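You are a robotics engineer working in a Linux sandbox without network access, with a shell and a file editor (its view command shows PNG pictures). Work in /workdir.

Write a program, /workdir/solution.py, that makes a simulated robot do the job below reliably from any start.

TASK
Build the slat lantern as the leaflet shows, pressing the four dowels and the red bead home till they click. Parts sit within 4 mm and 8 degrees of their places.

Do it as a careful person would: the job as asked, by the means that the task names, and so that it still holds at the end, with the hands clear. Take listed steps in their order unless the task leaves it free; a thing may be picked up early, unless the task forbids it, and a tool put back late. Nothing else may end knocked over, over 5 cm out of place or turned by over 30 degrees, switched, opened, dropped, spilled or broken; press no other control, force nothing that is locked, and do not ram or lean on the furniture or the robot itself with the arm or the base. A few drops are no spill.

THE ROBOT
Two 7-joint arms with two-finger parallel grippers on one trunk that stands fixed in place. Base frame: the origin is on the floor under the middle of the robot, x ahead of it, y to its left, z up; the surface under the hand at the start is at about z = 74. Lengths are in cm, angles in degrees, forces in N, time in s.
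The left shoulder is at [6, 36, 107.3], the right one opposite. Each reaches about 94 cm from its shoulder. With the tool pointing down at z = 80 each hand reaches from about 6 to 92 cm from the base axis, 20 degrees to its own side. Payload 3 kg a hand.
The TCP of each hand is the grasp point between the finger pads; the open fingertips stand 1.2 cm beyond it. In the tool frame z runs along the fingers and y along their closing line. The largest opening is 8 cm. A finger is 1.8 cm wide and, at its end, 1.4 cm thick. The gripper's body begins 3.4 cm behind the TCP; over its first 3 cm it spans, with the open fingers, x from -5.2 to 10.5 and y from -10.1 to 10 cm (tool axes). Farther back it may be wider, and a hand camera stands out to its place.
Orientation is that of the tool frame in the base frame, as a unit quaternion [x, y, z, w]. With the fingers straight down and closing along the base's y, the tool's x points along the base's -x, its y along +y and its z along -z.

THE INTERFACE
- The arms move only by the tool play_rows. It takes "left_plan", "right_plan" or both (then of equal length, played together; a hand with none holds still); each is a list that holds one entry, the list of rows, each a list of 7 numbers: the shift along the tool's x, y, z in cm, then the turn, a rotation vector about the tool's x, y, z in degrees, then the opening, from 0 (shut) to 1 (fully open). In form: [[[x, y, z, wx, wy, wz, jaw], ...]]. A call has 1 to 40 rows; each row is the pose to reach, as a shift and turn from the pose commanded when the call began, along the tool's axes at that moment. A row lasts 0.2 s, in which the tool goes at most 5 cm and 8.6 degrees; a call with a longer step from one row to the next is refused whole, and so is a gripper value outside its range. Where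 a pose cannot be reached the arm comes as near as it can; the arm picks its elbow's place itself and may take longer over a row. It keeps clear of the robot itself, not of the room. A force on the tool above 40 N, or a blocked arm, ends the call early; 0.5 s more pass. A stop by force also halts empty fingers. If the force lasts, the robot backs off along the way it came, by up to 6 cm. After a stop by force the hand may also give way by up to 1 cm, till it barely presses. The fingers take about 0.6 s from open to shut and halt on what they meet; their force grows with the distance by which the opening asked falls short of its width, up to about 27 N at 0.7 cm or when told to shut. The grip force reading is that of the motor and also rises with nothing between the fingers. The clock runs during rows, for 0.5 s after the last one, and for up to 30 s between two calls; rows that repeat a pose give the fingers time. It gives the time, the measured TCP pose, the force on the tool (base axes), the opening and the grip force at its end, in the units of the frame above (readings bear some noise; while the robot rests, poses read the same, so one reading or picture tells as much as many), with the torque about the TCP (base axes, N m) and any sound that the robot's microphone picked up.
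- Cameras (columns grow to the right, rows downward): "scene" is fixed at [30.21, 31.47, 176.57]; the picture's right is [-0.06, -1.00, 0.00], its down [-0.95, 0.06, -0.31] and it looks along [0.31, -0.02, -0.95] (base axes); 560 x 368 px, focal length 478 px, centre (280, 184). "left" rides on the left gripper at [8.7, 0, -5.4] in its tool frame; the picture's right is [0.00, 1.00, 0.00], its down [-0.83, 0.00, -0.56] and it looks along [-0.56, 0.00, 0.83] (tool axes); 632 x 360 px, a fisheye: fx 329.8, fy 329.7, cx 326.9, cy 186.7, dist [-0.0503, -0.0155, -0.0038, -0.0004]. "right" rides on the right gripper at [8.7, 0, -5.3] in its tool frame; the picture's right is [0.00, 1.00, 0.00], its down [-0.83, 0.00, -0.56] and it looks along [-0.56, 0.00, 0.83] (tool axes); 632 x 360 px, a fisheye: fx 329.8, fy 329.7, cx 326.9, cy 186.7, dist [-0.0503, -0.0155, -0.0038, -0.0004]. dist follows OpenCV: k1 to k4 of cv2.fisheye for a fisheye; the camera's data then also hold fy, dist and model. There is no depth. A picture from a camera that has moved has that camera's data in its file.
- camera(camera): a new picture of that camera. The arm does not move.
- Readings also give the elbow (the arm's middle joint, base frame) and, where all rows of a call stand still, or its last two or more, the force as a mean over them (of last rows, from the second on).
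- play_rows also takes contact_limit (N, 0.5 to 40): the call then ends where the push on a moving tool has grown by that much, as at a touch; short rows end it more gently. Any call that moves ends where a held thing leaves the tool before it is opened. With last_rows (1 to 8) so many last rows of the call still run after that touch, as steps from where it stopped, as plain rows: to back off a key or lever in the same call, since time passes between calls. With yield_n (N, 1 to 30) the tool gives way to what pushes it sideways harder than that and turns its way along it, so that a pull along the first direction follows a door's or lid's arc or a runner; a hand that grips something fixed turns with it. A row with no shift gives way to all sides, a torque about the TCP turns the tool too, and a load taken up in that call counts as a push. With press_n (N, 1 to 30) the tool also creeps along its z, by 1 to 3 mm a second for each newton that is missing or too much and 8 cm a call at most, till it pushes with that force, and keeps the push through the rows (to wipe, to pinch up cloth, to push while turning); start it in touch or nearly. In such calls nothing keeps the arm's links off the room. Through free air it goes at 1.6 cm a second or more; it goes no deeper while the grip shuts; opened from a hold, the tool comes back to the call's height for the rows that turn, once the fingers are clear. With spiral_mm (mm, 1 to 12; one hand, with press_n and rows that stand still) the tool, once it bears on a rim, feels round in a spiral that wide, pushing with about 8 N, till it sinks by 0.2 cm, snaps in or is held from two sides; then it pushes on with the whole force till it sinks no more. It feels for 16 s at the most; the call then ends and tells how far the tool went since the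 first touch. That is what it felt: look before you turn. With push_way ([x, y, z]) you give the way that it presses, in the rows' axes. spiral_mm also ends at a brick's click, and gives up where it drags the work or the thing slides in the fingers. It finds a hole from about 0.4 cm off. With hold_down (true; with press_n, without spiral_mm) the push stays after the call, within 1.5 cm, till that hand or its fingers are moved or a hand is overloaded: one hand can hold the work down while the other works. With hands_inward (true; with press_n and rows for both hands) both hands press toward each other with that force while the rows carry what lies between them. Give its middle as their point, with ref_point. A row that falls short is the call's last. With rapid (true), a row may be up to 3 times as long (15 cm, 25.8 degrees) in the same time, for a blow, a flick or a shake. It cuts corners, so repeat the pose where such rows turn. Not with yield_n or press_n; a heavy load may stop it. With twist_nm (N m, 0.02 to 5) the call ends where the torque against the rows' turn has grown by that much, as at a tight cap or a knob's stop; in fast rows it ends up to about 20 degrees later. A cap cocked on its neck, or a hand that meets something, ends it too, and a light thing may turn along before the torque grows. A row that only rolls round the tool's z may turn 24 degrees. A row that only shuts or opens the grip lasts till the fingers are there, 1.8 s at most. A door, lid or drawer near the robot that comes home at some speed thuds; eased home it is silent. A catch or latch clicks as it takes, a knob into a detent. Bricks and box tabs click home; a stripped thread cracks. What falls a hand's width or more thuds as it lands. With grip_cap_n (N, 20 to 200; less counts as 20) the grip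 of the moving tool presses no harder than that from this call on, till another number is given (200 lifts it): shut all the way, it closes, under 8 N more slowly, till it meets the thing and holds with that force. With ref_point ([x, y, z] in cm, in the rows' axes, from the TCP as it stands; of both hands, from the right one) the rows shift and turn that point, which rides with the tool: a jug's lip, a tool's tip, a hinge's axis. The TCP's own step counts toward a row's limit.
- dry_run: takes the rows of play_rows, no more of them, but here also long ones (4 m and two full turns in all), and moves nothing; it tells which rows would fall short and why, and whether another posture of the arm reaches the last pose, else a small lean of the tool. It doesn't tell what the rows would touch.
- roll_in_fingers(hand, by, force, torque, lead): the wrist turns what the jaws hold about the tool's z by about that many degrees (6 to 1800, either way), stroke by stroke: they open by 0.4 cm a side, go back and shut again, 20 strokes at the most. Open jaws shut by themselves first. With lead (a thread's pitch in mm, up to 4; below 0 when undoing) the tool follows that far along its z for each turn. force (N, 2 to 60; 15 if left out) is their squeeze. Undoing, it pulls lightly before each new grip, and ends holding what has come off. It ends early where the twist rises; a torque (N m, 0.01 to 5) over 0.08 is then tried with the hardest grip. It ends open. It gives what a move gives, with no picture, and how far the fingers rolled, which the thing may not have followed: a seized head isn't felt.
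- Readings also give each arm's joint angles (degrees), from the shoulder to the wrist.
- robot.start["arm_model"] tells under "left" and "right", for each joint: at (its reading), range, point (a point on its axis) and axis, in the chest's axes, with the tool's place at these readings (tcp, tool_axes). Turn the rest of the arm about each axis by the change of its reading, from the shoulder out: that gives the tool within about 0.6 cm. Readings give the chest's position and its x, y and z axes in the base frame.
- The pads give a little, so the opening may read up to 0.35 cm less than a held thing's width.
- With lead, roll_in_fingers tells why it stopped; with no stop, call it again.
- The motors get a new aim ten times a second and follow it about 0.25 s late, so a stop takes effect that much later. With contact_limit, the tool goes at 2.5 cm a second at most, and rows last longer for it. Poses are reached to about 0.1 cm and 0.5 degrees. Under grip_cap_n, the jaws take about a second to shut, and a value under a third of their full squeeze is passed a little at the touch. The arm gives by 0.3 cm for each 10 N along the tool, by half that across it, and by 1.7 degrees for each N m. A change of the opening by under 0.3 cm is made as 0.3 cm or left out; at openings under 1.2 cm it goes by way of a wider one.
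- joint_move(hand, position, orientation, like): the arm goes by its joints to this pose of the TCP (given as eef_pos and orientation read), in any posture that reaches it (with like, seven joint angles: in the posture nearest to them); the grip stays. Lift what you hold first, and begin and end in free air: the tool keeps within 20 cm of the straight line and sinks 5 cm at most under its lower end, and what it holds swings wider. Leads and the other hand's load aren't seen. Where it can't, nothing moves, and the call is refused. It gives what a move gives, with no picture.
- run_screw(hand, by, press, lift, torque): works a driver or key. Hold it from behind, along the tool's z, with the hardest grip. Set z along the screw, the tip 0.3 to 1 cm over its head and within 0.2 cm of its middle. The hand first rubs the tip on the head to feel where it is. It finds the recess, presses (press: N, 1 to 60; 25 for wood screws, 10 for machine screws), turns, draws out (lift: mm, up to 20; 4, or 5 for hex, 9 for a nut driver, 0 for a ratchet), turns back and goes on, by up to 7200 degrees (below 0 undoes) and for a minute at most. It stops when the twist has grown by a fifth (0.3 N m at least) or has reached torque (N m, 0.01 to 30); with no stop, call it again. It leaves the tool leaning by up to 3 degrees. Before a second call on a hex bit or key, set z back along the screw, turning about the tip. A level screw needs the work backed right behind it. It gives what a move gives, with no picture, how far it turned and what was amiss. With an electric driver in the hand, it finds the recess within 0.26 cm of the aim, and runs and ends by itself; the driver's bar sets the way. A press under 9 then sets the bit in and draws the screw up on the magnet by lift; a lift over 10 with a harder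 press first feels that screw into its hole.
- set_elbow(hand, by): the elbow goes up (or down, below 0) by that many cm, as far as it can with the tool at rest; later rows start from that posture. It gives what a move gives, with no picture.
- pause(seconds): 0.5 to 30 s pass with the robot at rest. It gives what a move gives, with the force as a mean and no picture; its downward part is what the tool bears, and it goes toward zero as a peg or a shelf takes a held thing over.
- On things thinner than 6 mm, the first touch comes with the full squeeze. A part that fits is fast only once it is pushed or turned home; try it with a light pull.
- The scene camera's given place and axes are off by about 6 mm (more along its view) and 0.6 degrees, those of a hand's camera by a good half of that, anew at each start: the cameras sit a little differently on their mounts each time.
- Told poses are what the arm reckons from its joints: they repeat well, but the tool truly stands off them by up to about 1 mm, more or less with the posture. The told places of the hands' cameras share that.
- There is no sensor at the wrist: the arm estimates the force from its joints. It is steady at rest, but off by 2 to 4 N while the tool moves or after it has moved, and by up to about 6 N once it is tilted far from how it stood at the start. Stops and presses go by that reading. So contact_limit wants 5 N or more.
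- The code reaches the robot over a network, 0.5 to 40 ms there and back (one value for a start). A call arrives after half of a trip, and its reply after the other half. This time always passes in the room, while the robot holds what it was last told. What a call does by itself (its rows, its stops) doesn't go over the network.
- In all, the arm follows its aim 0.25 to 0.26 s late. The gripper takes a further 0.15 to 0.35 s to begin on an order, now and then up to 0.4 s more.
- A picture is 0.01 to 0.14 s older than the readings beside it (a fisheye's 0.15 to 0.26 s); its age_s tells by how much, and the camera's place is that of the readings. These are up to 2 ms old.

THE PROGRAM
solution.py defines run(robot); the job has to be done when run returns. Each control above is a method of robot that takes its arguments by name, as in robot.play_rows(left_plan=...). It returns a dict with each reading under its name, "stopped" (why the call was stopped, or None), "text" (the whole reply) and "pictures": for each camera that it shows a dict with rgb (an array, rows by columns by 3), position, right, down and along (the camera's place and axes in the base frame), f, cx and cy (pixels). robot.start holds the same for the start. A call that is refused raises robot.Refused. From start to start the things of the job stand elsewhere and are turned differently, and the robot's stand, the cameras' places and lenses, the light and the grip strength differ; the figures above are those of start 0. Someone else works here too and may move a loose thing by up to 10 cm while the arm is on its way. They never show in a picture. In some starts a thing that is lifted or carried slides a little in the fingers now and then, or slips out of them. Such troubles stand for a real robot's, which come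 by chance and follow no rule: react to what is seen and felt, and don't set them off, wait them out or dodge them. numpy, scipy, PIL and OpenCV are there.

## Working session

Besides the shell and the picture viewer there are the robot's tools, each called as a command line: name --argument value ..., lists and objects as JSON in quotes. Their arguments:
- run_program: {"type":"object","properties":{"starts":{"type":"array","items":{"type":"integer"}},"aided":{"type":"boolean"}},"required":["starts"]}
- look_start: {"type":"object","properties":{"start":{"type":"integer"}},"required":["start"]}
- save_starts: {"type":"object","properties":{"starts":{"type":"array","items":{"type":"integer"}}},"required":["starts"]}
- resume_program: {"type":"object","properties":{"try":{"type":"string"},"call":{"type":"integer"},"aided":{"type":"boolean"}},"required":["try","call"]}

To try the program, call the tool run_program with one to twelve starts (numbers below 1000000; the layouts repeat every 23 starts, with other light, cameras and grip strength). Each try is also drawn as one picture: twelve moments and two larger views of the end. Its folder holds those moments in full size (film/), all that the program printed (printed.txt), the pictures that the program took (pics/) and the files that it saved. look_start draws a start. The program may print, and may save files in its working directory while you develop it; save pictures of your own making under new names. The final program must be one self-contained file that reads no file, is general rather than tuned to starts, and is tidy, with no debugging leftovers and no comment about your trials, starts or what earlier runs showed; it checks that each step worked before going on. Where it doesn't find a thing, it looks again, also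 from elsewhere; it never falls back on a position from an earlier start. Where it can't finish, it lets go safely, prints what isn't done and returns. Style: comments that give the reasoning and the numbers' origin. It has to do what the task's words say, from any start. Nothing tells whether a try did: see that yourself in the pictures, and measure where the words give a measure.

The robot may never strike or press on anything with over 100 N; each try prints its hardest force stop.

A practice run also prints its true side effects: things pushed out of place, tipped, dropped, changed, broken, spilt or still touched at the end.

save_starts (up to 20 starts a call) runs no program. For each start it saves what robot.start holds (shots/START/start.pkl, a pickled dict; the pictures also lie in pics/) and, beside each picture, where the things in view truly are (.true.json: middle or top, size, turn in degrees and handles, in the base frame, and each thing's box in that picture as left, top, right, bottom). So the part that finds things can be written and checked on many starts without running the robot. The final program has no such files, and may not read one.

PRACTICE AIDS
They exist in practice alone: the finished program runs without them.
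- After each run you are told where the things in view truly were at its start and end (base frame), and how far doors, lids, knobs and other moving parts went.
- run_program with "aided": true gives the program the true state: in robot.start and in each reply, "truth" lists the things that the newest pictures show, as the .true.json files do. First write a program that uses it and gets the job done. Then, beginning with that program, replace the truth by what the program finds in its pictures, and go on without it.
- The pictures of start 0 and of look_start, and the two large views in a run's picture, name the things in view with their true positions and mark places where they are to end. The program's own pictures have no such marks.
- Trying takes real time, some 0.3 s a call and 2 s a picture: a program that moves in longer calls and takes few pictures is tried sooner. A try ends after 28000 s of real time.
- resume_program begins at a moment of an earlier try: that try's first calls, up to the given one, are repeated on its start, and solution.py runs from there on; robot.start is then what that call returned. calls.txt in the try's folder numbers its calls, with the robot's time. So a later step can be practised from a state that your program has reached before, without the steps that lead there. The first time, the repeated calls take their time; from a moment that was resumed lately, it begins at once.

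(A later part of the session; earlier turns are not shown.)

```bash
cd /workdir; wc -l dev/parts/*; cat dev/parts/70_grips.py
```

```text
   147 dev/parts/10_head.py
   285 dev/parts/20_shapes.py
   260 dev/parts/30_vision.py
   239 dev/parts/40_arms.py
   329 dev/parts/50_finding.py
   395 dev/parts/60_bench.py
   210 dev/parts/70_grips.py
   293 dev/parts/75_plan.py
   161 dev/parts/80_hands.py
   235 dev/parts/85_seating.py
   146 dev/parts/90_job.py
  2700 total
# ---------------------------------------------------------------------------------------------
# Grips and places
# ---------------------------------------------------------------------------------------------
# How high over a standing thing's foot the fingertips stay. They have to clear the ring (tea light),
# the plate (roof) and the knob (bead). The smooth shade is taken as deep as the gripper's body allows.
FLOORS = {"slat": 0.3, "light": 0.8, "shade": 3.0, "dowel": 7.6, "roof": 0.9, "bead": 0.45}
PRESSED = ("dowel", "bead")
FRAIL = ("light", "shade")  # thin plastic and glass get the softest grip that there is
PAD = 0.45  # the point of the pads, beyond the TCP, that is put on the thing's axis
HOVER = 6.5  # a hand looks from this high over its grip; a whole slat is in view from there
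ACROSS = np.array([0.0, 1.0, 0.0])  # the closing line, in the tool frame

Grip = namedtuple("Grip", "cost pose opening pitch offset skew")


def width_of(load):
    """How wide a load is between the fingers."""
    if load.kind == "slat":
        return SLAT_WIDE if abs(load.pose.rot[1, 1]) > 0.7 else SLAT_HIGH
    return 2 * (KNOB_RADIUS if load.kind == "roof" else load.high[0])


def pinch(spot, yaw, pitch, lean=0.0, opening=0.0):
    """The tool's pose with the pads over a spot and the lowest corner of the fingertips level with it."""
    pose = tool(spot, yaw, pitch) @ Pose(rot=turn("x", lean))
    return pose.lifted(np.abs(pose.rot[2]) @ [0.9, opening / 2 + 1.4, TIP - PAD]) @ Pose([0, 0, -PAD])


def grip_spots(thing, bearing):
    """Where the fingertips may go on a thing, by their offset from its middle; and the hand's yaws."""
    if thing.kind != "slat" and thing.pose.tilt < 8:
        spots = {0: thing.pose.outward(UP * FLOORS[thing.kind])}
        if thing.kind == "shade":  # a higher grip keeps the hand over more of what stands around
            spots[2] = spots[0] + 1.2 * UP
        if thing.kind == "light":  # by its plastic flame it can be fetched from 0.8 farther away
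            spots[4] = thing.pose.outward(UP * (LIGHT_HIGH + 0.3)) - 0.25 * turn("z", bearing)[:, 0]
        return spots, bearing + np.arange(0, 360, 15)
    x, y, z = thing.pose.rot.T
    if thing.kind == "slat":
        along, across, depth = x, y if abs(y[2]) < 0.7 else z, SLAT_HIGH / 2 - FLOORS["slat"]
    else:
        along, across, depth = z, cross(UP, z), min(thing.high[0] - 0.18, 0.6)
    offsets = {"shade": (0, -1, 1, -2, 2), "light": (-0.85,), "roof": (0,), "bead": (0,)}.get(
        thing.kind, (0, -1, 1, -2, 2, -3, 3, -4, 4, -4.7, 4.7))
    return {d: thing.middle + d * along - depth * UP for d in offsets}, heading(across) + np.array([90, -90])


def grips(thing, arm, askew=False):
    """The ways in which an arm could reach and grip a thing, the plainest first.

    A pitch about the closing line adds reach and takes the hand away from what stands beside the
    thing; so does a grip off a slat's middle. In a tight corner the closing line may also be askew
    or lean, for the pads turn a slat square as they shut.
    """
    bearing, found = heading(thing.pose.pos - arm.shoulder), []
    spots, yaws = grip_spots(thing, bearing)
    width = width_of(held(thing, tool(thing.middle, yaws[0])))
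    slants = itertools.product((0, -15, 15, -30, 30, -40, 40), (0, -6, 6, -12, 12)) if askew else [(0, 0)]
    for (skew, lean), yaw, offset, pitch in itertools.product(slants, yaws, spots, (0, *range(-44, 45, 8))):
        if abs(offset) + abs(skew) / 25 > 6:  # the pads would wedge the slat's end out
            continue
        slopes = np.abs(np.tan(np.radians([skew, lean])))
        span = width * np.hypot(1, slopes[0]) + slopes @ [1.8, 1.2]
        pose = pinch(spots[offset], yaw + skew, pitch, lean, span + 0.8)
        if arm.reaches(pose):
            cost = abs(pitch) / 12 + 0.8 * abs(offset) + abs(wrap(yaw - bearing)) / 70
            cost += abs(skew) / 10 + abs(lean) / 4 + max(0, 2 - arm.spare(pose)) / 2
            found += [Grip(cost + extra, pose, span + 2 * gap, pitch, offset, skew)
                      for gap, extra in ([(0.4, 0)] if askew else [(0.75, 0), (0.4, 0.4), (0.25, 1.5)])]
    return sorted(found, key=lambda grip: grip.cost)


# A push on a slat: a spot on its side or in a hole and a direction, in its own frame, and the longest
# stroke. Pushed in the middle it goes straight; pushed near an end it turns, by 25 degrees at the most.
Push = namedtuple("Push", "spot way longest in_hole", defaults=[False])
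HOOK_DEEP, HOOK_GAP = 0.7, 0.3  # how far under the top the fingertips go, and how far behind the side


def pushes(slat):
    half_long, half_wide, top = slat.high
    kinds = ((0, 0, 12), (0, -25, 12), (0, 25, 12), (-4.5, 0, 3.5), (4.5, 0, 3.5))
    across = [Push(np.array([x, -side * half_wide, top]), side * turn("z", swerve)[:, 1], longest)
              for x, swerve, longest in kinds for side in (1, -1)]
    return across + [Push(np.array([-side * half_long, 0, top]), np.array([side, 0, 0]), 12) for side in (1, -1)]


def pulls(slat):
    """Pushes by a hole, for a slat that has no room for a finger beside it."""
    ways = (((1, 0, 0), 12), ((0, 1, 0), 3.5), ((0, -1, 0), 3.5))
    return [Push(np.array([side * HOLE, 0, slat.high[2]]), side * np.array(way), longest, True)
            for way, longest in ways for side in (1, -1)]


def pushed(slat, push, length):
    """The slat after a stroke. With even friction it turns about a point 2.8 beyond its middle."""
    x = push.spot[0]
    if x == 0 or push.way[1] == 0:
        return slat.at(slat.pose @ Pose(push.way * length))
    pivot = np.array([-2.8 * np.sign(x), 0, 0])
    angle = np.degrees(np.arctan(push.way[1] * length / (x - pivot[0])))
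    return slat.at(slat.pose @ Pose(pivot, turn("z", angle)) @ Pose(-pivot))


def hooks(slat, arm, push):
    """The ways to put the shut fingertips just behind the spot of a push, the plainest first.

    The hand is 20 cm wide along its closing line but thin across it, so that it gets behind a slat
    that lies too near to the wall to be gripped.
    """
    edges = np.array(list(itertools.product((-0.9, 0.9), (-1.4, 1.4), np.linspace(-1, TIP, 23))))
    inward = slat.pose.rot @ np.round(push.way)
    found = []
    for yaw, pitch in itertools.product(range(0, 360, 15), range(-40, 41, 8)):
        hand = tool((0, 0, 0), heading(inward) + yaw, pitch)
        points = hand.outward(edges)
        lowest = points[:, 2].min()
        points = points[points[:, 2] <= lowest + HOOK_DEEP + 0.05]
        ahead = points @ inward
        bearing = points[ahead > ahead.max() - 0.02].mean(0)  # a corner, or the middle of a face
        pose = hand.shifted(slat.pose.outward(push.spot) - HOOK_GAP * inward - [*bearing[:2], lowest + HOOK_DEEP])
        if arm.reaches(pose):
            cost = abs(pitch) / 12 + (yaw % 90 > 0) * 3 + abs(wrap(heading(inward) + yaw)) / 140
            found.append(Grip(cost, pose, 0.0, pitch, yaw, 0))
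    return sorted(found, key=lambda grip: grip.cost)


def claws(slat, arm, push):
    """The ways to put a corner of the shut fingertips just over a hole, the plainest first.

    The corner dips in by 0.15 cm. That takes the slat along, as mere friction would not, provided
    that both of the flat edges that rise from the corner trail behind it.
    """
    way, found = slat.pose.rot @ push.way, []
    for yaw, pitch, lean in itertools.product(range(0, 360, 15), (16, 24, 32, -16, -24, -32, -40), (12, -12)):
        hand = tool((0, 0, 0), heading(way) + yaw, pitch) @ Pose(rot=turn("x", lean))
        low = -np.sign(hand.rot[2, :2])
        corner = hand.outward([*(low * [0.9, 1.4]), TIP])
        pose = hand.shifted(slat.pose.outward(push.spot) + 0.15 * way + 0.25 * UP - corner)
        if min(low * (way @ hand.rot[:, :2])) > -0.15 and arm.reaches(pose):
            found.append(Grip(abs(abs(pitch) - 22) / 8, pose, 0.0, pitch, yaw, 0))
    return sorted(found, key=lambda grip: grip.cost)


def held(thing, pose, width=None):
    """The thing in the frame of the tool that grips it: the pads turn it square and draw it to their middle.

    Its top is toward the wrist where it has a choice, and a round thing's y axis is laid along the
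    closing line. The width, if given, tells by which faces a slat is held.
    """
    own = pose.inverse() @ thing.pose
    x, y, z = own.rot.T
    if thing.kind == "slat":
        flat = abs(y[1]) > abs(z[1]) if width is None else width > (SLAT_WIDE + SLAT_HIGH) / 2 - 0.06
        face = y if flat else z
    else:
        face = unit(ACROSS - z * z[1])
    own = Pose([0, 0, PAD], from_vector(swing(face * np.sign(face[1]), ACROSS))) @ own.shifted([0, 0, -PAD])
    own = own.shifted(-ACROSS * own.outward(thing.centre)[1])
    if thing.kind in REVERSIBLE and own.rot[2, 2] > 0.14:
        own = thing.at(own).turned(OVER).pose
    if thing.is_round:
        own = frame(own.pos, own.rot[:, 2], cross(ACROSS, own.rot[:, 2]))
    # Of these two only the lower part is looked for: their tops lie in the hand's shadow, unless the
    # tea light hangs by its flame.
    foot = {"light": [(0, LIGHT_RADIUS - 0.1), (0.1, LIGHT_RADIUS)], "bead": BEAD_FOOT}.get(thing.kind)
    if foot and own.inward([0, 0, PAD])[2] < LIGHT_HIGH + 0.6:
        radius, high = foot[-1][1], {"light": LIGHT_HIGH, "bead": BEAD_HIGH}[thing.kind]
        lower = Round(foot + [(high / 2, radius)], LOOKS[thing.name][0])
        return Thing(thing.name, own, [lower, post(radius, high / 2, high)])
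    return Thing(thing.name, own)


def approach(pose):
    """The way to a grip, along the fingers; the thing is in the middle of the picture all along it."""
    return [pose @ Pose([0, 0, -HOVER * share]) for share in (1, 0.6, 0.3, 0)]


def lift_off(thing, pose):
    """Where the hand rises to from a grip: straight up, a dowel till it is out of its hole."""
    return pose.lifted(2.8 if thing.kind == "dowel" else 1.0)


def places(name, done):
    """Where the next part of this name may go, in the base's frame; done lists the parts there."""
    kind, top = name.split()[-1], BASE_HIGH
    if kind == "dowel":
        spots = [standing(x, y, 0, top - DOWEL_SUNK) for x in (-HOLE, HOLE) for y in (-HOLE, HOLE)]
    elif kind == "slat":
        # The lowest pair lies along the base's grain, each further one across the one before.
        layer = LAYERS.index(name.split()[0])
        spots = [standing(0, 0, 90 * layer, top + layer * SLAT_HIGH) @ Pose([0, y, 0]) for y in (-HOLE, HOLE)]
    else:
        top += {"roof": len(LAYERS) * SLAT_HIGH, "bead": len(LAYERS) * SLAT_HIGH + KNOB_TOP}.get(kind, 0)
        spots = [standing(0, 0, 0, top)]
    return [s for s in spots if not any(t.name == name and norm(t.place.pos - s.pos) < 3 for t in done)]


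DOWEL_TOP = BASE_HIGH - DOWEL_SUNK + DOWEL_LONG


def entry(name):
    """How high over the base's foot a part is when it begins to engage, and when it is let go.

    A slat is let go on the dowels as soon as the inner finger comes to the shade's rim.
    """
    kind, seat = name.split()[-1], places(name, [])[0].pos[2]
    if kind == "slat":
        return DOWEL_TOP, BASE_HIGH + SHADE_HIGH
    return {"light": BASE_HIGH + RING_HIGH, "shade": BASE_HIGH + FLAME_TOP, "dowel": BASE_HIGH,
            "roof": DOWEL_TOP, "bead": seat + PIN_TOP - KNOB_TOP}[kind], seat
```

```bash
cd /workdir; cat dev/parts/75_plan.py
```

```text
# ---------------------------------------------------------------------------------------------
# Planning
# ---------------------------------------------------------------------------------------------
# A way to get at a thing. Its action is to "build" it in (the goal is a place on the base), to "shift"
# it (to a pose on the table) or to "push" it (by a stroke); blockers have to be moved first.
Option = namedtuple("Option", "cost arm thing action grip goal blockers")


def aim_height(name):
    """How high over the base's foot a part is lined up: still clear of it, should it slide."""
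    return entry(name)[0] + slide_of(name) + 0.5


def rests_for(thing):
    """How a thing may be put down, the best first, each with a cost.

    One grip turns a thing by a quarter at the most, about the closing line. So a slat that has
    fallen on its side is first stood on end, and then laid flat by its other faces. With a thing
    as low as the bead, the table leaves the hand no room for a full quarter.
    """
    upright = thing.stands or isinstance(thing, Seated)
    rests = [(UPRIGHT, 5)] if upright or thing.kind != "dowel" else []
    if not upright:
        rests += {"slat": [(ON_END, 8)], "light": [(TIPPED, 8)], "bead": [(TIPPED, 8)]}.get(thing.kind, [])
        rests += [(ON_SIDE, 30)] if thing.kind not in ("roof", "shade") else []
    return rests


def is_built_in(thing):
    return isinstance(thing, Seated) and thing.holder.kind == "base"


def room_for(option):
    """The room that the hand takes for an option."""
    poses = [option.grip.pose]
    if option.action == "push":
        push, length = option.goal
        poses += [poses[0].shifted(option.thing.pose.rot @ push.way * length * share) for share in (0.5, 1)]
    return [HAND.at(pose) for pose in poses]


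def up_to_free(options):
    """The options up to the first that nothing is in the way of."""
    for option in options:
        yield option
        if not option.blockers:
            return


class Planner(Bench):
    """Chooses grips, places and what to move first."""

    @property
    def base(self):
        for base in self.named("base"):
            return base
        raise Trouble("the base isn't to be seen")

    def lantern(self):
        """The room that the finished lantern takes."""
        return Thing("lantern", self.base.pose, [block(SLAT_LONG, SLAT_LONG, DOWEL_TOP)])

    def is_fresh(self, grip):
        """Whether a grip is unlike those that have failed."""
        return not any(norm(grip.pose.pos - pose.pos) < 0.8
                       and norm(to_vector(pose.rot.T @ grip.pose.rot)) < 10 for pose in self.failed)

    def movable(self, things):
        return all(t in self.things and t.kind in FLOORS and not is_built_in(t) for t in things)

    def blockers(self, arm, space, poses, width):
        """The parts in the way of these poses, or None if something is that can't be moved."""
        found = set()
        for pose in poses:
            found |= in_way(arm, space, pose, width)
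            if arm.spare(pose) < -0.5 or not self.movable(found):
                return None
        return found

    def is_clear(self, arm, space, poses, width, room=None):
        """Whether a hand can take all of these poses without moving anything first."""
        return all(arm.reaches(p) and not in_way(arm, space, p, width, room=room)
                   for p in poses) and arm.can_lean(poses[0], space)

    @staticmethod
    def ends(arm, load, spot):
        """The load's poses that suit a spot, each with the tool's pose; the easiest for the wrist first."""
        ends = [(spot @ t, spot @ t @ load.pose.inverse()) for t in turns_of(load)]
        return sorted(ends, key=lambda end: abs(arm.roll(end[1]) + ROLL_MIDDLE))

    def best_place(self, arm, load, room=None):
        """The place on the lantern, turned as suits the hand, where a load can go; or None."""
        space, opening = self.space(), width_of(load) + 0.8
        heights = (entry(load.name)[1], aim_height(load.name))
        spots = [self.base.pose @ place for place in places(load.name, self.on(self.base))]
        # The far places come first, so that the hand never has to lean over what it has built.
        for spot in sorted(spots, key=lambda spot: -norm(spot.pos - arm.shoulder)):
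            for pose, end in self.ends(arm, load, spot):
                poses = [end.lifted(TABLE + z - spot.pos[2]) for z in heights]
                if self.is_clear(arm, space, poses, opening, room):
                    return self.base.pose.inverse() @ pose
        return None

    def spots(self, thing, rest, waiting=()):
        """Poses on the table where a thing would be easy for the left hand to take, the best first.

        Best are those in the middle of the front but back from its edge, with room for a finger all round,
        and apart from the options that are waiting for the room. To right a thing the hand has to lean far over, so what
        isn't upright is kept apart from what is tall.
        """
        space = self.space(without=[thing], also=[self.lantern()])
        others = [t for t in self.things if t is not thing]
        parts, found = Space(others, [hand for option in waiting for hand in room_for(option)]), []
        if rest is UPRIGHT:
            apart = [t for t in others if t in self.loose and not t.stands and thing.high[2] > 3]
        else:
            apart = [t for t in others if t.kind in ("base", "shade")]
        apart += [option.thing for option in waiting]
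        yaws = (0, 90, 180, 270) if rest is not UPRIGHT else (0,) if thing.is_round else (0, 90)
        for x, y, yaw in itertools.product(np.arange(3, 30, 1.5), np.arange(-69, -8, 1.5), yaws):
            laid = thing.laid(self.room.corner.outward([x, y, 0]), turn("z", yaw) @ rest)
            on_table = self.room.on_table(laid.pose.outward(laid.bounds), 0.6).all()
            if on_table and not parts.touched(laid, 1.2):
                cost = abs(x - 10) + 6 * max(0, 8 - x) + abs(y + 40) / 2 + yaw % 180 / 12
                cost += 30 * len(parts.touched(laid, 2.4))
                cost += sum(4 * max(0, 22 - norm(laid.middle - t.middle)) for t in apart)
                found.append((cost + 100 * (norm(laid.middle - thing.middle) < 6), laid))
        ranked = (laid for _, laid in sorted(found, key=lambda f: f[0]))
        easy = (laid.pose for laid in ranked if rest is not UPRIGHT or any(
            self.blockers(self.left, space, approach(g.pose), g.opening) == set()
            for g in grips(laid, self.left)[:18] if g.cost < 3))
        yield from itertools.islice(easy, 40 if rest is UPRIGHT else 160)

    def free_spot(self, arm, load, spots):
        """The first of the spots, turned as suits the hand, where it can put the load down; or None."""
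        space, opening = self.space(also=self.other(arm).resting_body()), width_of(load) + 0.8
        for spot in spots:
            for pose, end in self.ends(arm, load, spot):
                # Where the fingertips would meet the table first, the load is let go a little over it.
                short = TABLE + 0.2 - arm.finger_pair(end, opening).lowest
                poses = approach(end.lifted(max(short, 0)))[::-1] + [end.lifted(3)]
                if short < 0.8 and self.is_clear(arm, space, poses, opening):
                    return pose
        return None

    def grip_options(self, thing, arm, goal_for, action, extra=0, askew=False):
        """The options by a grip; goal_for tells where the thing can go when it is held in some way."""
        space, goals, tried = self.space(also=self.other(arm).resting_body()), {}, []
        for grip in grips(thing, arm, askew):
            poor = thing.kind not in PRESSED and (abs(grip.offset) > 2 or grip.cost > 7)
            poor |= thing.kind != "dowel" and thing.pose.tilt > 30
            if not self.is_fresh(grip) or action == "build" and poor:
                continue
            poses = approach(grip.pose)[::-1] + [lift_off(thing, grip.pose)]
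            blockers = self.blockers(arm, space, poses, grip.opening)
            if blockers is None or thing in blockers or any(b <= blockers for b in tried):
                continue
            load = held(thing, grip.pose)
            if askew and space.touched(load.at(grip.pose @ load.pose), 0.05) - {thing, self.room.table}:
                continue  # as the pads turn the slat square, it would knock its neighbour away
            key = (*np.round(load.pose.pos * 4), *np.round(load.pose.rot.ravel() * 20))
            if key not in goals:
                goals[key] = goal_for(load)
            if goals[key] and arm.can_lean(grip.pose, space):
                tried.append(blockers)
                yield Option(grip.cost + extra, arm, thing, action, grip, goals[key], blockers)

    def build_options(self, thing, arm):
        return self.grip_options(thing, arm, lambda load: self.best_place(arm, load), "build")

    def shift_options(self, thing, arm, waiting, rest, extra, askew=False):
        spots = lru_cache(lambda: list(self.spots(thing, rest, waiting)))
        return self.grip_options(thing, arm, lambda load: self.free_spot(arm, load, spots()), "shift", extra, askew)

    def sweep(self, slat, push):
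        """The lengths of a push that a slat has room for, each with the parts that it would meet."""
        rest, swept = self.space(without=[slat], also=[self.lantern()]), set()
        beside = rest.touched(slat, 0.4)  # these it may brush along
        for length in np.arange(1.5, push.longest + 0.1, 1):
            end = pushed(slat, push, length)
            swept = swept | rest.touched(end, 0.4) - beside | rest.touched(end, -0.2)
            if not self.movable(swept) or not self.room.on_table(end.pose.outward(0.7 * end.bounds)).all():
                return
            yield length, swept

    def freeing(self, slat, arm, push):
        """The lengths of a push that take a slat to where it can be gripped, each with the parts in the way."""
        rest, tried = self.space(without=[slat], also=[self.lantern()]), []
        for length, swept in self.sweep(slat, push):
            end = pushed(slat, push, length)
            # A slat may not go quite as reckoned, so a grip has to be free a little earlier, too.
            earlier = pushed(slat, push, length - 0.6).pose @ end.pose.inverse()
            for grip in [g for g in grips(end, arm) if g.cost < 7 and g.opening > SLAT_WIDE + 0.6][:80]:
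                poses = [grip.pose, earlier @ grip.pose, approach(grip.pose)[0]]
                blockers = self.blockers(arm, rest, poses, grip.opening)
                if blockers is not None and not any(b <= swept | blockers for b in tried):
                    tried.append(swept | blockers)
                    yield length, swept | blockers
            if any(b <= swept for b in tried):
                return

    def push_options(self, slat, arm, push, strokes):
        """The options for a push, by strokes that are given with the parts in their way."""
        space, rest = (self.space(without=ones, also=self.other(arm).resting_body()) for ones in ([], [slat]))
        way = slat.pose.rot @ push.way
        if push.in_hole and not self.room.on_table(slat.pose.outward(push.spot), 0.5):
            return
        checked = ((hook, self.blockers(arm, space, approach(hook.pose)[::-1], 0))
                   for hook in (claws if push.in_hole else hooks)(slat, arm, push) if self.is_fresh(hook))
        starts = list(itertools.islice((c for c in checked if c[1] is not None and slat not in c[1]), 20))
        for length, in_front in strokes if starts else ():
            for hook, above in starts:
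                poses = [hook.pose.shifted(way * d) for d in np.arange(length + HOOK_GAP, 0, -1.5)]
                along = self.blockers(arm, rest, poses + approach(poses[0])[:-1], 0)
                if along is not None and all(arm.reaches(p) for p in poses):
                    yield Option(5 + hook.cost + length / 4, arm, slat, "push", hook, (push, length),
                                 in_front | above | along)
                    if above | along <= in_front:
                        break

    def searches(self, things, build, awkward, waiting):
        """Groups of searches for options, from the plain ones to the awkward ones, if these are wanted."""
        def by_strokes(kinds):
            return [itertools.chain(*(self.push_options(t, arm, push, self.freeing(t, arm, push)) for push in kinds(t)))
                    for t in loose if t.kind == "slat" and t.stands for arm in arms]

        arms, loose = (self.left, self.right), [t for t in things if self.movable([t])]
        yield [self.build_options(t, self.left) for t in things if build]
        yield [self.build_options(t, self.right) for t in things if t.kind == "dowel" and build]
        for rank, arm in itertools.product(range(3), arms):
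            yield [self.shift_options(t, arm, waiting, *rest) for t in loose for rest in rests_for(t)[rank:rank + 1]]
        yield by_strokes(pushes)
        if awkward:
            yield by_strokes(pulls)
            for arm in arms:
                yield [self.shift_options(t, arm, waiting, *rest, askew=True) for t in loose if t.kind == "slat"
                       for rest in rests_for(t)[::2]]

    def options(self, things, build, awkward, waiting):
        """The options for some things, the best first. The plain ones spare the search for others."""
        found = []
        for group in self.searches(things, build, awkward, waiting):
            found += [option for search in group for option in up_to_free(search)]
            if any(not option.blockers for option in found):
                break
        return sorted(found, key=lambda option: option.cost + 8 * len(option.blockers))

    def first_move(self, things, build, awkward=False, waiting=(), known=None):
        """What to do first in order to get at one of the things, or None.

        waiting are the options that wait for these to be moved; known keeps the options found.
        """
        known = {} if known is None else known
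        key = (tuple(things), build)
        if key not in known:
            known[key] = self.options(things, build, awkward, waiting)
        for option in known[key]:
            if not option.blockers:
                return option
            if option.blockers & {o.thing for o in waiting} or len(waiting) >= 3:
                continue
            moves = [self.first_move([b], False, awkward, (*waiting, option), known) for b in option.blockers]
            if all(moves):
                return min(moves, key=lambda move: move.cost)
        return None

    def detour(self, thing):
        """A push, of a slat or of one beside it, that frees nothing yet but opens a way to do so; or else
        the one that brings a slat most toward the open middle of the front; or None."""
        near = [t for t in self.loose if t.kind == "slat" and t.stands and thing.distance(t.skin()).min() < 3]
        middle, best, most = self.room.corner.outward([10, -25, 0]), None, 0.5
        for kinds, slat, arm in itertools.product((pushes, pulls), near, (self.left, self.right)):
            for push in kinds(slat):
                options = self.push_options(slat, arm, push, list(self.sweep(slat, push)))
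                for option in [o for o in options if not o.blockers]:
                    before, after = slat.pose, pushed(slat, *option.goal).pose
                    slat.pose = after
                    leads_on = option.goal[1] in (3.5, 7.5) and self.first_move([thing], True)
                    slat.pose = before
                    if leads_on:
                        return option
                    gain = norm(before.pos - middle) - norm(after.pos - middle)
                    if gain > most:
                        best, most = option, gain
        return best

    def hemmed_in(self, thing):
        """Whether a part lies so near to the base that the growing lantern would bar every grip."""
        if norm(thing.pose.pos - self.base.pose.pos) > 20 or thing.kind not in ("slat", "roof", "bead"):
            return False
        space = self.space(without=self.seated, also=[self.lantern()])
        return all(self.blockers(self.left, space, approach(g.pose), g.opening) is None
                   for g in grips(thing, self.left) if g.cost < 5)
```

```bash
cd /workdir; cat dev/parts/60_bench.py
```

```text
# ---------------------------------------------------------------------------------------------
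# The bench: what lies where, and how the hands get about
# ---------------------------------------------------------------------------------------------
# Clearances. Things are known to about 0.15 cm, the room and the hand's own shape to about 0.4.
FINGER_ROOM, BODY_ROOM = 0.15, 0.55
TRAVEL_ROOMS = (2.0, 0.7, 0.35)  # in free moves the arm lags and cuts corners, so more is better
LOAD_ROOM = 0.6  # how high over things a load is carried, should it have slid down
TOUCH = 10.0  # a push that counts as a touch; the force reading is off by up to 6 N

# Where the hands look from, as seen from the table's near left corner: x, y, z, yaw, pitch. The
# yaws differ widely because only a turn about the vertical shows how a camera sits in its mount.
LOOKOUTS = {"left": [(6, -16, 23, 0, 0), (20, -14, 28, 0, -10), (18, -30, 21, -70, 0),
                     (16, -36, 20, 0, 0), (18, -42, 21, 55, 0), (8, -52, 25, -15, 0)],
            "right": [(6, -64, 26, 0, 0), (24, -68, 28, 0, -5), (12, -50, 22, 55, 0),
                      (14, -58, 23, -30, 0)]}
ELSEWHERE = (5, -6, 0, 20, 0)  # added to these for a second look at what hasn't been found
KIT = ["base", "roof", "rack", "shade", "tea light", "bead"] + [c + " slat" for c in LAYERS] * 2


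# A way is a list of poses, which are joined by straight lines, and of leaps, in which the joints go
# straight to new angles.
Leap = namedtuple("Leap", "pose joints")


def slide_of(name):
    """How far a load may slide down in the fingers and still be held."""
    return 1.8 if name == "shade" else 1.1


def at_height(arm, pose, z):
    return arm.drawn_in(Pose([*pose.pos[:2], z], pose.rot))


def in_way(arm, space, pose, width=None, load=None, room=None, limbs=True):
    """The things that the arm comes too near to at a pose; room is the clearance for all of it."""
    found = space.touched(arm.finger_pair(pose, width), room or FINGER_ROOM)
    for body in (HAND.at(pose), *(arm.limbs(pose) if limbs else ())):
        found |= space.touched(body, room or BODY_ROOM)
    if load:
        found |= space.touched(load.at((pose @ load.pose).lifted(-slide_of(load.name))), room or FINGER_ROOM)
    return found


class Postures:
    """Tells which postures keep an arm's limbs clear and its joints within their ranges.

    An arm that is too near to something or to a joint's end already, or too twisted, may only not get worse.
    """

    def __init__(self, arm, space):
        self.arm, self.space = arm, space
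        self.room = next((r for r in (BODY_ROOM, 0, -1, -2) if self.clear(arm.joints, r)), -3)
        self.most = max(TWIST_MOST, abs(arm.joints[2]) + 2)
        self.leeway = min(3, arm.linkage.leeway(arm.joints) - 1)

    def clear(self, joints, room):
        limbs = self.arm.limbs(self.arm.linkage.chain(joints)[0], joints)
        return not any(self.space.touched(limb, room) for limb in limbs)

    def fits(self, joints):
        return (self.arm.linkage.leeway(joints) > self.leeway and abs(joints[2]) <= self.most
                and self.clear(joints, self.room))

    def near_hand(self, pose, room):
        return in_way(self.arm, self.space, pose, load=self.arm.load, room=room, limbs=False)

    def run_through(self, joints, poses):
        """The joints at each of the poses, as far as they fit, and the most that the arm twists."""
        found, twist = [joints], 0
        for a, b in zip(poses, poses[1:]):
            for pose in self.arm.line(a, b, 2.5):
                joints = self.arm.linkage.follow(joints, pose)
                twist = max(twist, abs(joints[2]))
                if not self.fits(joints):
                    return found, np.inf
            found.append(joints)
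        return found, twist

    def can_leap(self, start, end, stray, steps):
        """Whether the joints can go straight from start to end; stray is how far the hand may swerve.

        With the wrist or the shoulder stretched out, the arm doesn't take the posture asked.
        """
        if end[5] < 3 or abs(end[1]) < 6:
            return False
        first, last = (self.arm.linkage.chain(joints)[0].pos for joints in (start, end))
        for share in np.linspace(1, 0, steps, endpoint=False):
            joints = start + share * (end - start)
            pose = self.arm.linkage.chain(joints)[0]
            if norm(pose.pos - first - share * (last - first)) > stray or pose.pos[2] < min(first[2], last[2]) - 4:
                return False
            if not self.fits(joints) or self.near_hand(pose, 0.5 + stray / 10):
                return False
        return True

    def with_elbow(self, way, then):
        """The way, with a swing of the elbow put in where the limbs need one; or None.

        then are the poses that follow on it.
        """
        poses = [self.arm.pose, *way, *then]
        plain, twist = self.run_through(self.arm.joints, poses)
        best = (twist - 12, way)  # a swing has to be worth it
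        for i in sorted({0, 1, len(way) // 2, len(way) - 1, len(way)} & set(range(len(plain)))):
            for sense in (1, -1) if best[0] > TWIST_EASY else ():
                for joints in self.arm.linkage.swings(plain[i], sense):
                    if not self.can_leap(plain[i], joints, 2, 2):
                        break
                    twist = self.run_through(joints, poses[i:])[1] if abs(joints[2]) < best[0] else np.inf
                    if twist < best[0]:
                        best = (twist, [*way[:i], Leap(poses[i], joints), *way[i:]])
        return best[1] if best[0] < np.inf else None


class Bench:
    def __init__(self, robot):
        self.robot = robot
        self.left, self.right = Arm(robot, "left"), Arm(robot, "right")
        self.room = None
        self.loose = []  # what stands on the table
        self.seated = []  # what sits in the rack or on the base
        self.failed = []  # the poses of grips that haven't worked

    def other(self, arm):
        return self.right if arm.side == "left" else self.left

    @property
    def things(self):
        return self.loose + self.seated

    def named(self, name):
        return [t for t in self.loose if t.name == name]

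    def on(self, holder):
        return [t for t in self.seated if t.holder is holder]

    def riders(self, holder):
        """What shows, besides its outline, where a thing stands: the parts on it, and open holes."""
        parts = [t for t in self.on(holder) if t.kind in ("dowel", "slat", "roof")]
        holes = places("dowel", parts) if holder.kind == "base" else []
        return parts + [Seated("hole", holder, place.lifted(DOWEL_SUNK)) for place in holes]

    def scene(self):
        """All that can hide something from a camera."""
        return [*self.things, self.room.leaflet, *(a.carried() for a in (self.left, self.right) if a.load)]

    # --- getting about ---
    def space(self, arm=None, without=(), also=()):
        """What is in the way; with an arm, the other arm too."""
        large, other = [*self.room.furniture, *also], arm and self.other(arm)
        if other:
            large += other.body() + ([other.carried()] if other.load else [])
        return Space([t for t in self.things if t not in without], large)

    def tracks(self, start, goal):
        """Tracks as seen from above: straight, with the turn first, by a place with room to turn in,
        backing out from beside the leaflet first, and bowed to either side. All keep over the table."""
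        yield [start, goal]
        yield [start, Pose(start.pos, goal.rot), goal]
        corner = self.room.corner
        middle, aside = corner.inward((start.pos + goal.pos) / 2), unit(cross(UP, goal.pos - start.pos))
        for x, y in ((middle[0], -18), (12, -18), (8, -26)):
            via = corner.outward([min(x, middle[0]), min(y, middle[1]), middle[2]])
            yield [start, Pose(via, start.rot), Pose(via, goal.rot), goal]
        if corner.inward(start.pos)[0] > 24:
            yield [start, start.shifted([-14, 0, 0]), goal]
        for via in (corner.outward(middle + bow * aside) for bow in (-9, 9, -16, 16)):
            if self.room.on_table(via, 6):
                yield [start, Pose(via, goal.rot), goal]

    def low_way(self, arm, track):
        """The track, just over whatever lies under it, so that a load can't fall far; and its cost."""
        space, level = Space(self.things, [self.room.table]), min(track[0].pos[2], track[-1].pos[2])
        poses = track[:1] + [p for a, b in zip(track, track[1:]) for p in arm.line(a, b, 1.5)]
        heights = [next((z for z in level + np.arange(0, 15, 0.5) if not in_way(
            arm, space, at_height(arm, p, z), load=arm.load, room=LOAD_ROOM, limbs=False)), level + 15) for p in poses]
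        heights = ndimage.maximum_filter1d(heights, 3)
        bends = np.r_[True, np.abs(np.diff(heights, 2)) > 0.01, True]
        way = [at_height(arm, p, z) for p, z, bend in zip(poses, heights, bends)
               if bend or any(p.close_to(corner) for corner in track)]
        return np.sum(heights - level + 2), [*way, track[-1]]

    def ways(self, arm, goal):
        """Ways to a goal, each with the room to be kept on it: low ones for a load, then ever higher
        ones, and last those that pass under the other hand."""
        tracks, (bottom, top) = list(self.tracks(arm.pose, goal)), sorted((arm.pose.pos[2], goal.pos[2]))
        if arm.load and norm((goal.pos - arm.pose.pos)[:2]) > 3:
            for _, way in sorted((self.low_way(arm, t) for t in tracks), key=lambda low: low[0]):
                yield way, TRAVEL_ROOMS[-1]
        levels = [top + rise for rise in (0, 3, 7, 12)] + [z for z in (bottom + 8, bottom + 3) if z < top]
        for room, level, track in itertools.product(TRAVEL_ROOMS, levels, tracks):
            yield [*(at_height(arm, p, level) for p in track), goal], room

    def route(self, arm, goal, then=()):
        """A free way to a goal, or None."""
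        if not arm.reaches(goal):
            return None
        postures = Postures(arm, self.space(arm))
        too_near = postures.near_hand

        def free(pose, room):
            found = too_near(pose, room)
            if arm.spare(pose) < -0.5 or not found <= near[room]:
                return False
            rising = norm((pose.pos - arm.pose.pos)[:2]) < 0.5 and pose.pos[2] >= arm.pose.pos[2]
            return not found or too_near(pose, 0.1) <= (touching if rising else set())

        # What the hand is near to at either end can't be given that much room on the way.
        near = {room: too_near(arm.pose, room) | too_near(goal, room) for room in TRAVEL_ROOMS}
        touching, failures = too_near(arm.pose, 0.1), 0
        for whole, room in self.ways(arm, goal):
            way = [b for a, b in zip([arm.pose] + whole, whole) if b is goal or not a.close_to(b)]
            if all(free(p, room) for a, b in zip([arm.pose] + way, way) for p in arm.line(a, b, 1.4)):
                way, failures = postures.with_elbow(way, then), failures + 1
                if way or failures > 12:
                    return way
        return None

    def route_by_leap(self, arm, goal, then=()):
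        """A way on which the arm first leaps back to its plain posture, with the hand upright; or None.

        After a grip that leans far over, the wrist may stand so that no straight line leads on.
        """
        postures, ghost = Postures(arm, self.space(arm)), copy.copy(arm)
        upright = from_vector(swing(goal.rot[:, 2], -UP)) @ goal.rot
        touching = postures.near_hand(arm.pose, 0.1)
        for rise in (0, 3, 7, 12):
            start = arm.drawn_in(arm.pose.lifted(rise))
            joints, twist = postures.run_through(arm.joints, [arm.pose, start])
            if twist == np.inf or any(postures.near_hand(p, 0.1) - touching for p in arm.line(arm.pose, start, 1)):
                break
            if postures.near_hand(start, 0.1):
                continue
            for higher, pos in itertools.product((0, 5, 10), (start.pos, goal.pos, arm.rest.pos)):
                ghost.pose = at_height(arm, Pose(pos, upright), max(start.pos[2], pos[2]) + higher)
                ghost.joints = arm.plain_posture(ghost.pose)
                steps = int(np.abs(ghost.joints - joints[-1]).max() / 3) + 2
                if postures.can_leap(joints[-1], ghost.joints, 12, steps):
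                    onward = self.route(ghost, goal, then)
                    if onward:
                        return [start, Leap(ghost.pose, ghost.joints), *onward]
        return None

    def get_clear(self, arm):
        """Takes a hand sideways off whatever it would scrape along as it rises, unless its load is
        threaded on something, which it would drag along."""
        space = self.space(arm)
        if arm.load and space.touched(arm.carried(), -0.3):
            return None
        too_near = Postures(arm, space).near_hand
        touching = too_near(arm.pose, 0.1)
        for far, bearing in itertools.product((0, 1, 2, 3.5), range(0, 360, 45)):
            aside = arm.pose.shifted(far * turn("z", bearing)[:, 0] + UP * min(far, 0.6))
            if all(too_near(p, 0.1) <= touching for p in arm.line(arm.pose, aside, 0.5)) and arm.reaches(aside):
                if not any(too_near(aside.lifted(rise), TRAVEL_ROOMS[-1]) for rise in (1, 2, 4, 7, 10)):
                    return far and arm.move(aside, pace=0.5, settle=1, contact_limit=TOUCH)
        return None

    def go(self, arm, way):
        """Follows a way and comes to rest; gives the reason of a stop, or None."""
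        if not way:
            return None
        for i, step in enumerate(way):
            if isinstance(step, Leap):
                return self.go(arm, way[:i]) or arm.leap(*step) or self.go(arm, way[i + 1:])
        pace = 2.5 if arm.load else 3.5
        # Only on the way down could something that stands unseen be caught against the table.
        if way[-1].pos[2] < min([arm.pose, *way][-2].pos[2] - 1, TABLE + 15):
            return arm.move(*way[:-1], pace=pace) or arm.move(way[-1], pace=0.5, settle=2, contact_limit=TOUCH)
        return arm.move(*way, pace=pace, settle=2)

    def way_out(self, arm, goal, then=()):
        """A way for a hand that has no plain one, or None."""
        self.get_clear(arm)
        return self.route(arm, goal, then) or self.route_by_leap(arm, goal, then)

    def travel(self, arm, goal, then=()):
        """Takes a hand to a goal in free air, in a posture from which it can go on through then."""
        way = self.route(arm, goal, then)
        if way is None:
            self.park(self.other(arm))
            way = self.way_out(arm, goal, then) or self.route(arm, goal, then[:1])
        if way is None:
            raise Trouble(f"there is no free way for the {arm.side} hand")
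        stopped = self.go(arm, way)
        trace("travel", arm.side, len(way), stopped, arm.pose.pos, arm.joints, arm.elbow)  # DEV
        if stopped:
            raise Trouble(f"the {arm.side} hand was stopped on its way ({stopped})")
        if not arm.pose.close_to(goal, 1.2):
            raise Trouble(f"the {arm.side} hand fell short of its goal")

    def park(self, arm):
        """Takes a hand out of the other one's way, to the front of its own shoulder."""
        if not arm.pose.close_to(arm.rest):
            self.go(arm, self.route(arm, arm.rest) or self.way_out(arm, arm.rest))

    # --- looking ---
    def look(self, arm):
        return View(arm.picture(), arm.camera, [arm.finger_pair(fat=0.15), *self.other(arm).body()])

    def tour(self, offset=0):
        """Pictures of the whole table, from all lookouts that can be got to."""
        views = []
        for arm in (self.left, self.right):
            for x, y, z, yaw, pitch in np.add(LOOKOUTS[arm.side], offset):
                spot = arm.drawn_in(self.room.corner @ tool([x, y, z], yaw, pitch))
                if not self.route(arm, spot):
                    self.park(arm)
                if self.route(arm, spot):
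                    self.travel(arm, spot)
                    views.append(self.look(arm))
                    views[-1].hands += [arm.carried()] if arm.load else []
            self.park(arm)
        return views

    def survey(self):
        """Finds the room and the kit, and calibrates the cameras on it."""
        # Nothing is known yet but that the hands start in free air, high over the table's front.
        self.right.move(self.right.rest)
        for y, pitch in ((22, 8), (12, 15), (30, 15)):
            self.left.move(tool([56, y, TABLE + 31], 0, pitch), settle=2)
            first = self.look(self.left)
            self.room = find_room([first])
            if self.room:
                break
        else:
            raise Trouble("the leaflet isn't to be seen")
        views = [first] + self.tour()
        self.room = find_room(views) or self.room
        # Until the cameras are calibrated their views disagree, so each mark is sought in one alone.
        calibrate(views, find([n for n in KIT if is_mark(n)], views, self.room, count=1))
        self.room = find_room(views) or self.room
        self.loose = find(KIT, views, self.room)
        calibrate(views, self.loose)
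        for thing in self.loose:
            fit(thing, best_views(thing, views, self.things), freedom_of(thing), self.things, (0.3,))
            self.take_in(thing, views)

    def take_in(self, thing, views):
        """Notes what goes with a thing that has been found: the base's grain, the rack's dowels."""
        if thing.kind == "base":
            thing.pose = along_grain(thing, views, self.things)
        if thing.kind == "rack":
            self.seated = [t for t in self.seated if t.holder is not thing]
            dowels = [Seated("dowel", thing, Pose([k * RACK_PITCH, 0, RACK_FLOOR])) for k in (-1.5, -0.5, 0.5, 1.5)]
            self.seated += [dowel for dowel in dowels if is_wood(dowel, views, self.things)]

    def missing(self):
        """The names of the parts of the kit whose places aren't known."""
        known = self.things + [arm.load for arm in (self.left, self.right) if arm.load]
        return list((Counter(KIT + ["dowel"] * 4) - Counter(t.name for t in known)).elements())

    def is_there(self, thing, views, reaches=(0.8, 0.4, 0.2)):
        """Fits a thing, and what rides on it, to views; tells whether it is there."""
        before = thing.pose
        score = fit(thing, views, freedom_of(thing), self.scene(), reaches, self.riders(thing))
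        trace("refit", thing.name, score, thing.pose.pos - before.pos, wrap(thing.pose.yaw - before.yaw))  # DEV
        if score < enough(thing) or thing.kind == "slat" and not is_whole(thing, views, self.scene()):
            thing.pose = before
            return False
        return True

    def seek_base(self, base, views):
        """Finds a base that has been shifted, by the uppermost flat part on it."""
        top = [base, *(t for t in self.on(base) if t.kind in ("slat", "roof"))][-1]
        before, place = base.pose, base.pose.inverse() @ top.pose
        guesses = Overview(views, self.room).guesses(top.name, [], place.pos[2])
        for pose in (g.pose @ t @ place.inverse() for g in guesses for t in turns_of(top)):
            base.pose = standing(*pose.pos[:2], pose.yaw)
            if abs(wrap(pose.yaw - before.yaw)) <= 45 and self.is_there(base, best_views(base, views, self.loose)):
                return
        base.pose = before

    def resurvey(self, offset):
        """Looks the whole table over again and forgets what is no longer where it was; gives the views."""
        views = self.tour(offset)
        for rack in self.named("rack"):  # it is fixed to the table, but its dowels may be gone
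            self.take_in(rack, views)
        for thing in [t for t in self.loose if t.kind != "rack"]:
            if self.is_there(thing, best_views(thing, views, self.loose), (0.5, 0.25)):
                continue
            trace("gone", thing.name, thing.pose.pos)  # DEV
            if thing.kind == "base":
                self.seek_base(thing, views)
            else:
                self.loose.remove(thing)
        return views

    def seek(self, name, views):
        found = find_anyhow(name, views, self.room, self.things)
        trace("missing", name, found and found.pose, found and found.pose.tilt)  # DEV
        if found:
            snap("found " + name, best_views(found, views, self.things, 2) or views[:1], [found])  # DEV
            self.loose.append(found)
            self.take_in(found, views)
```

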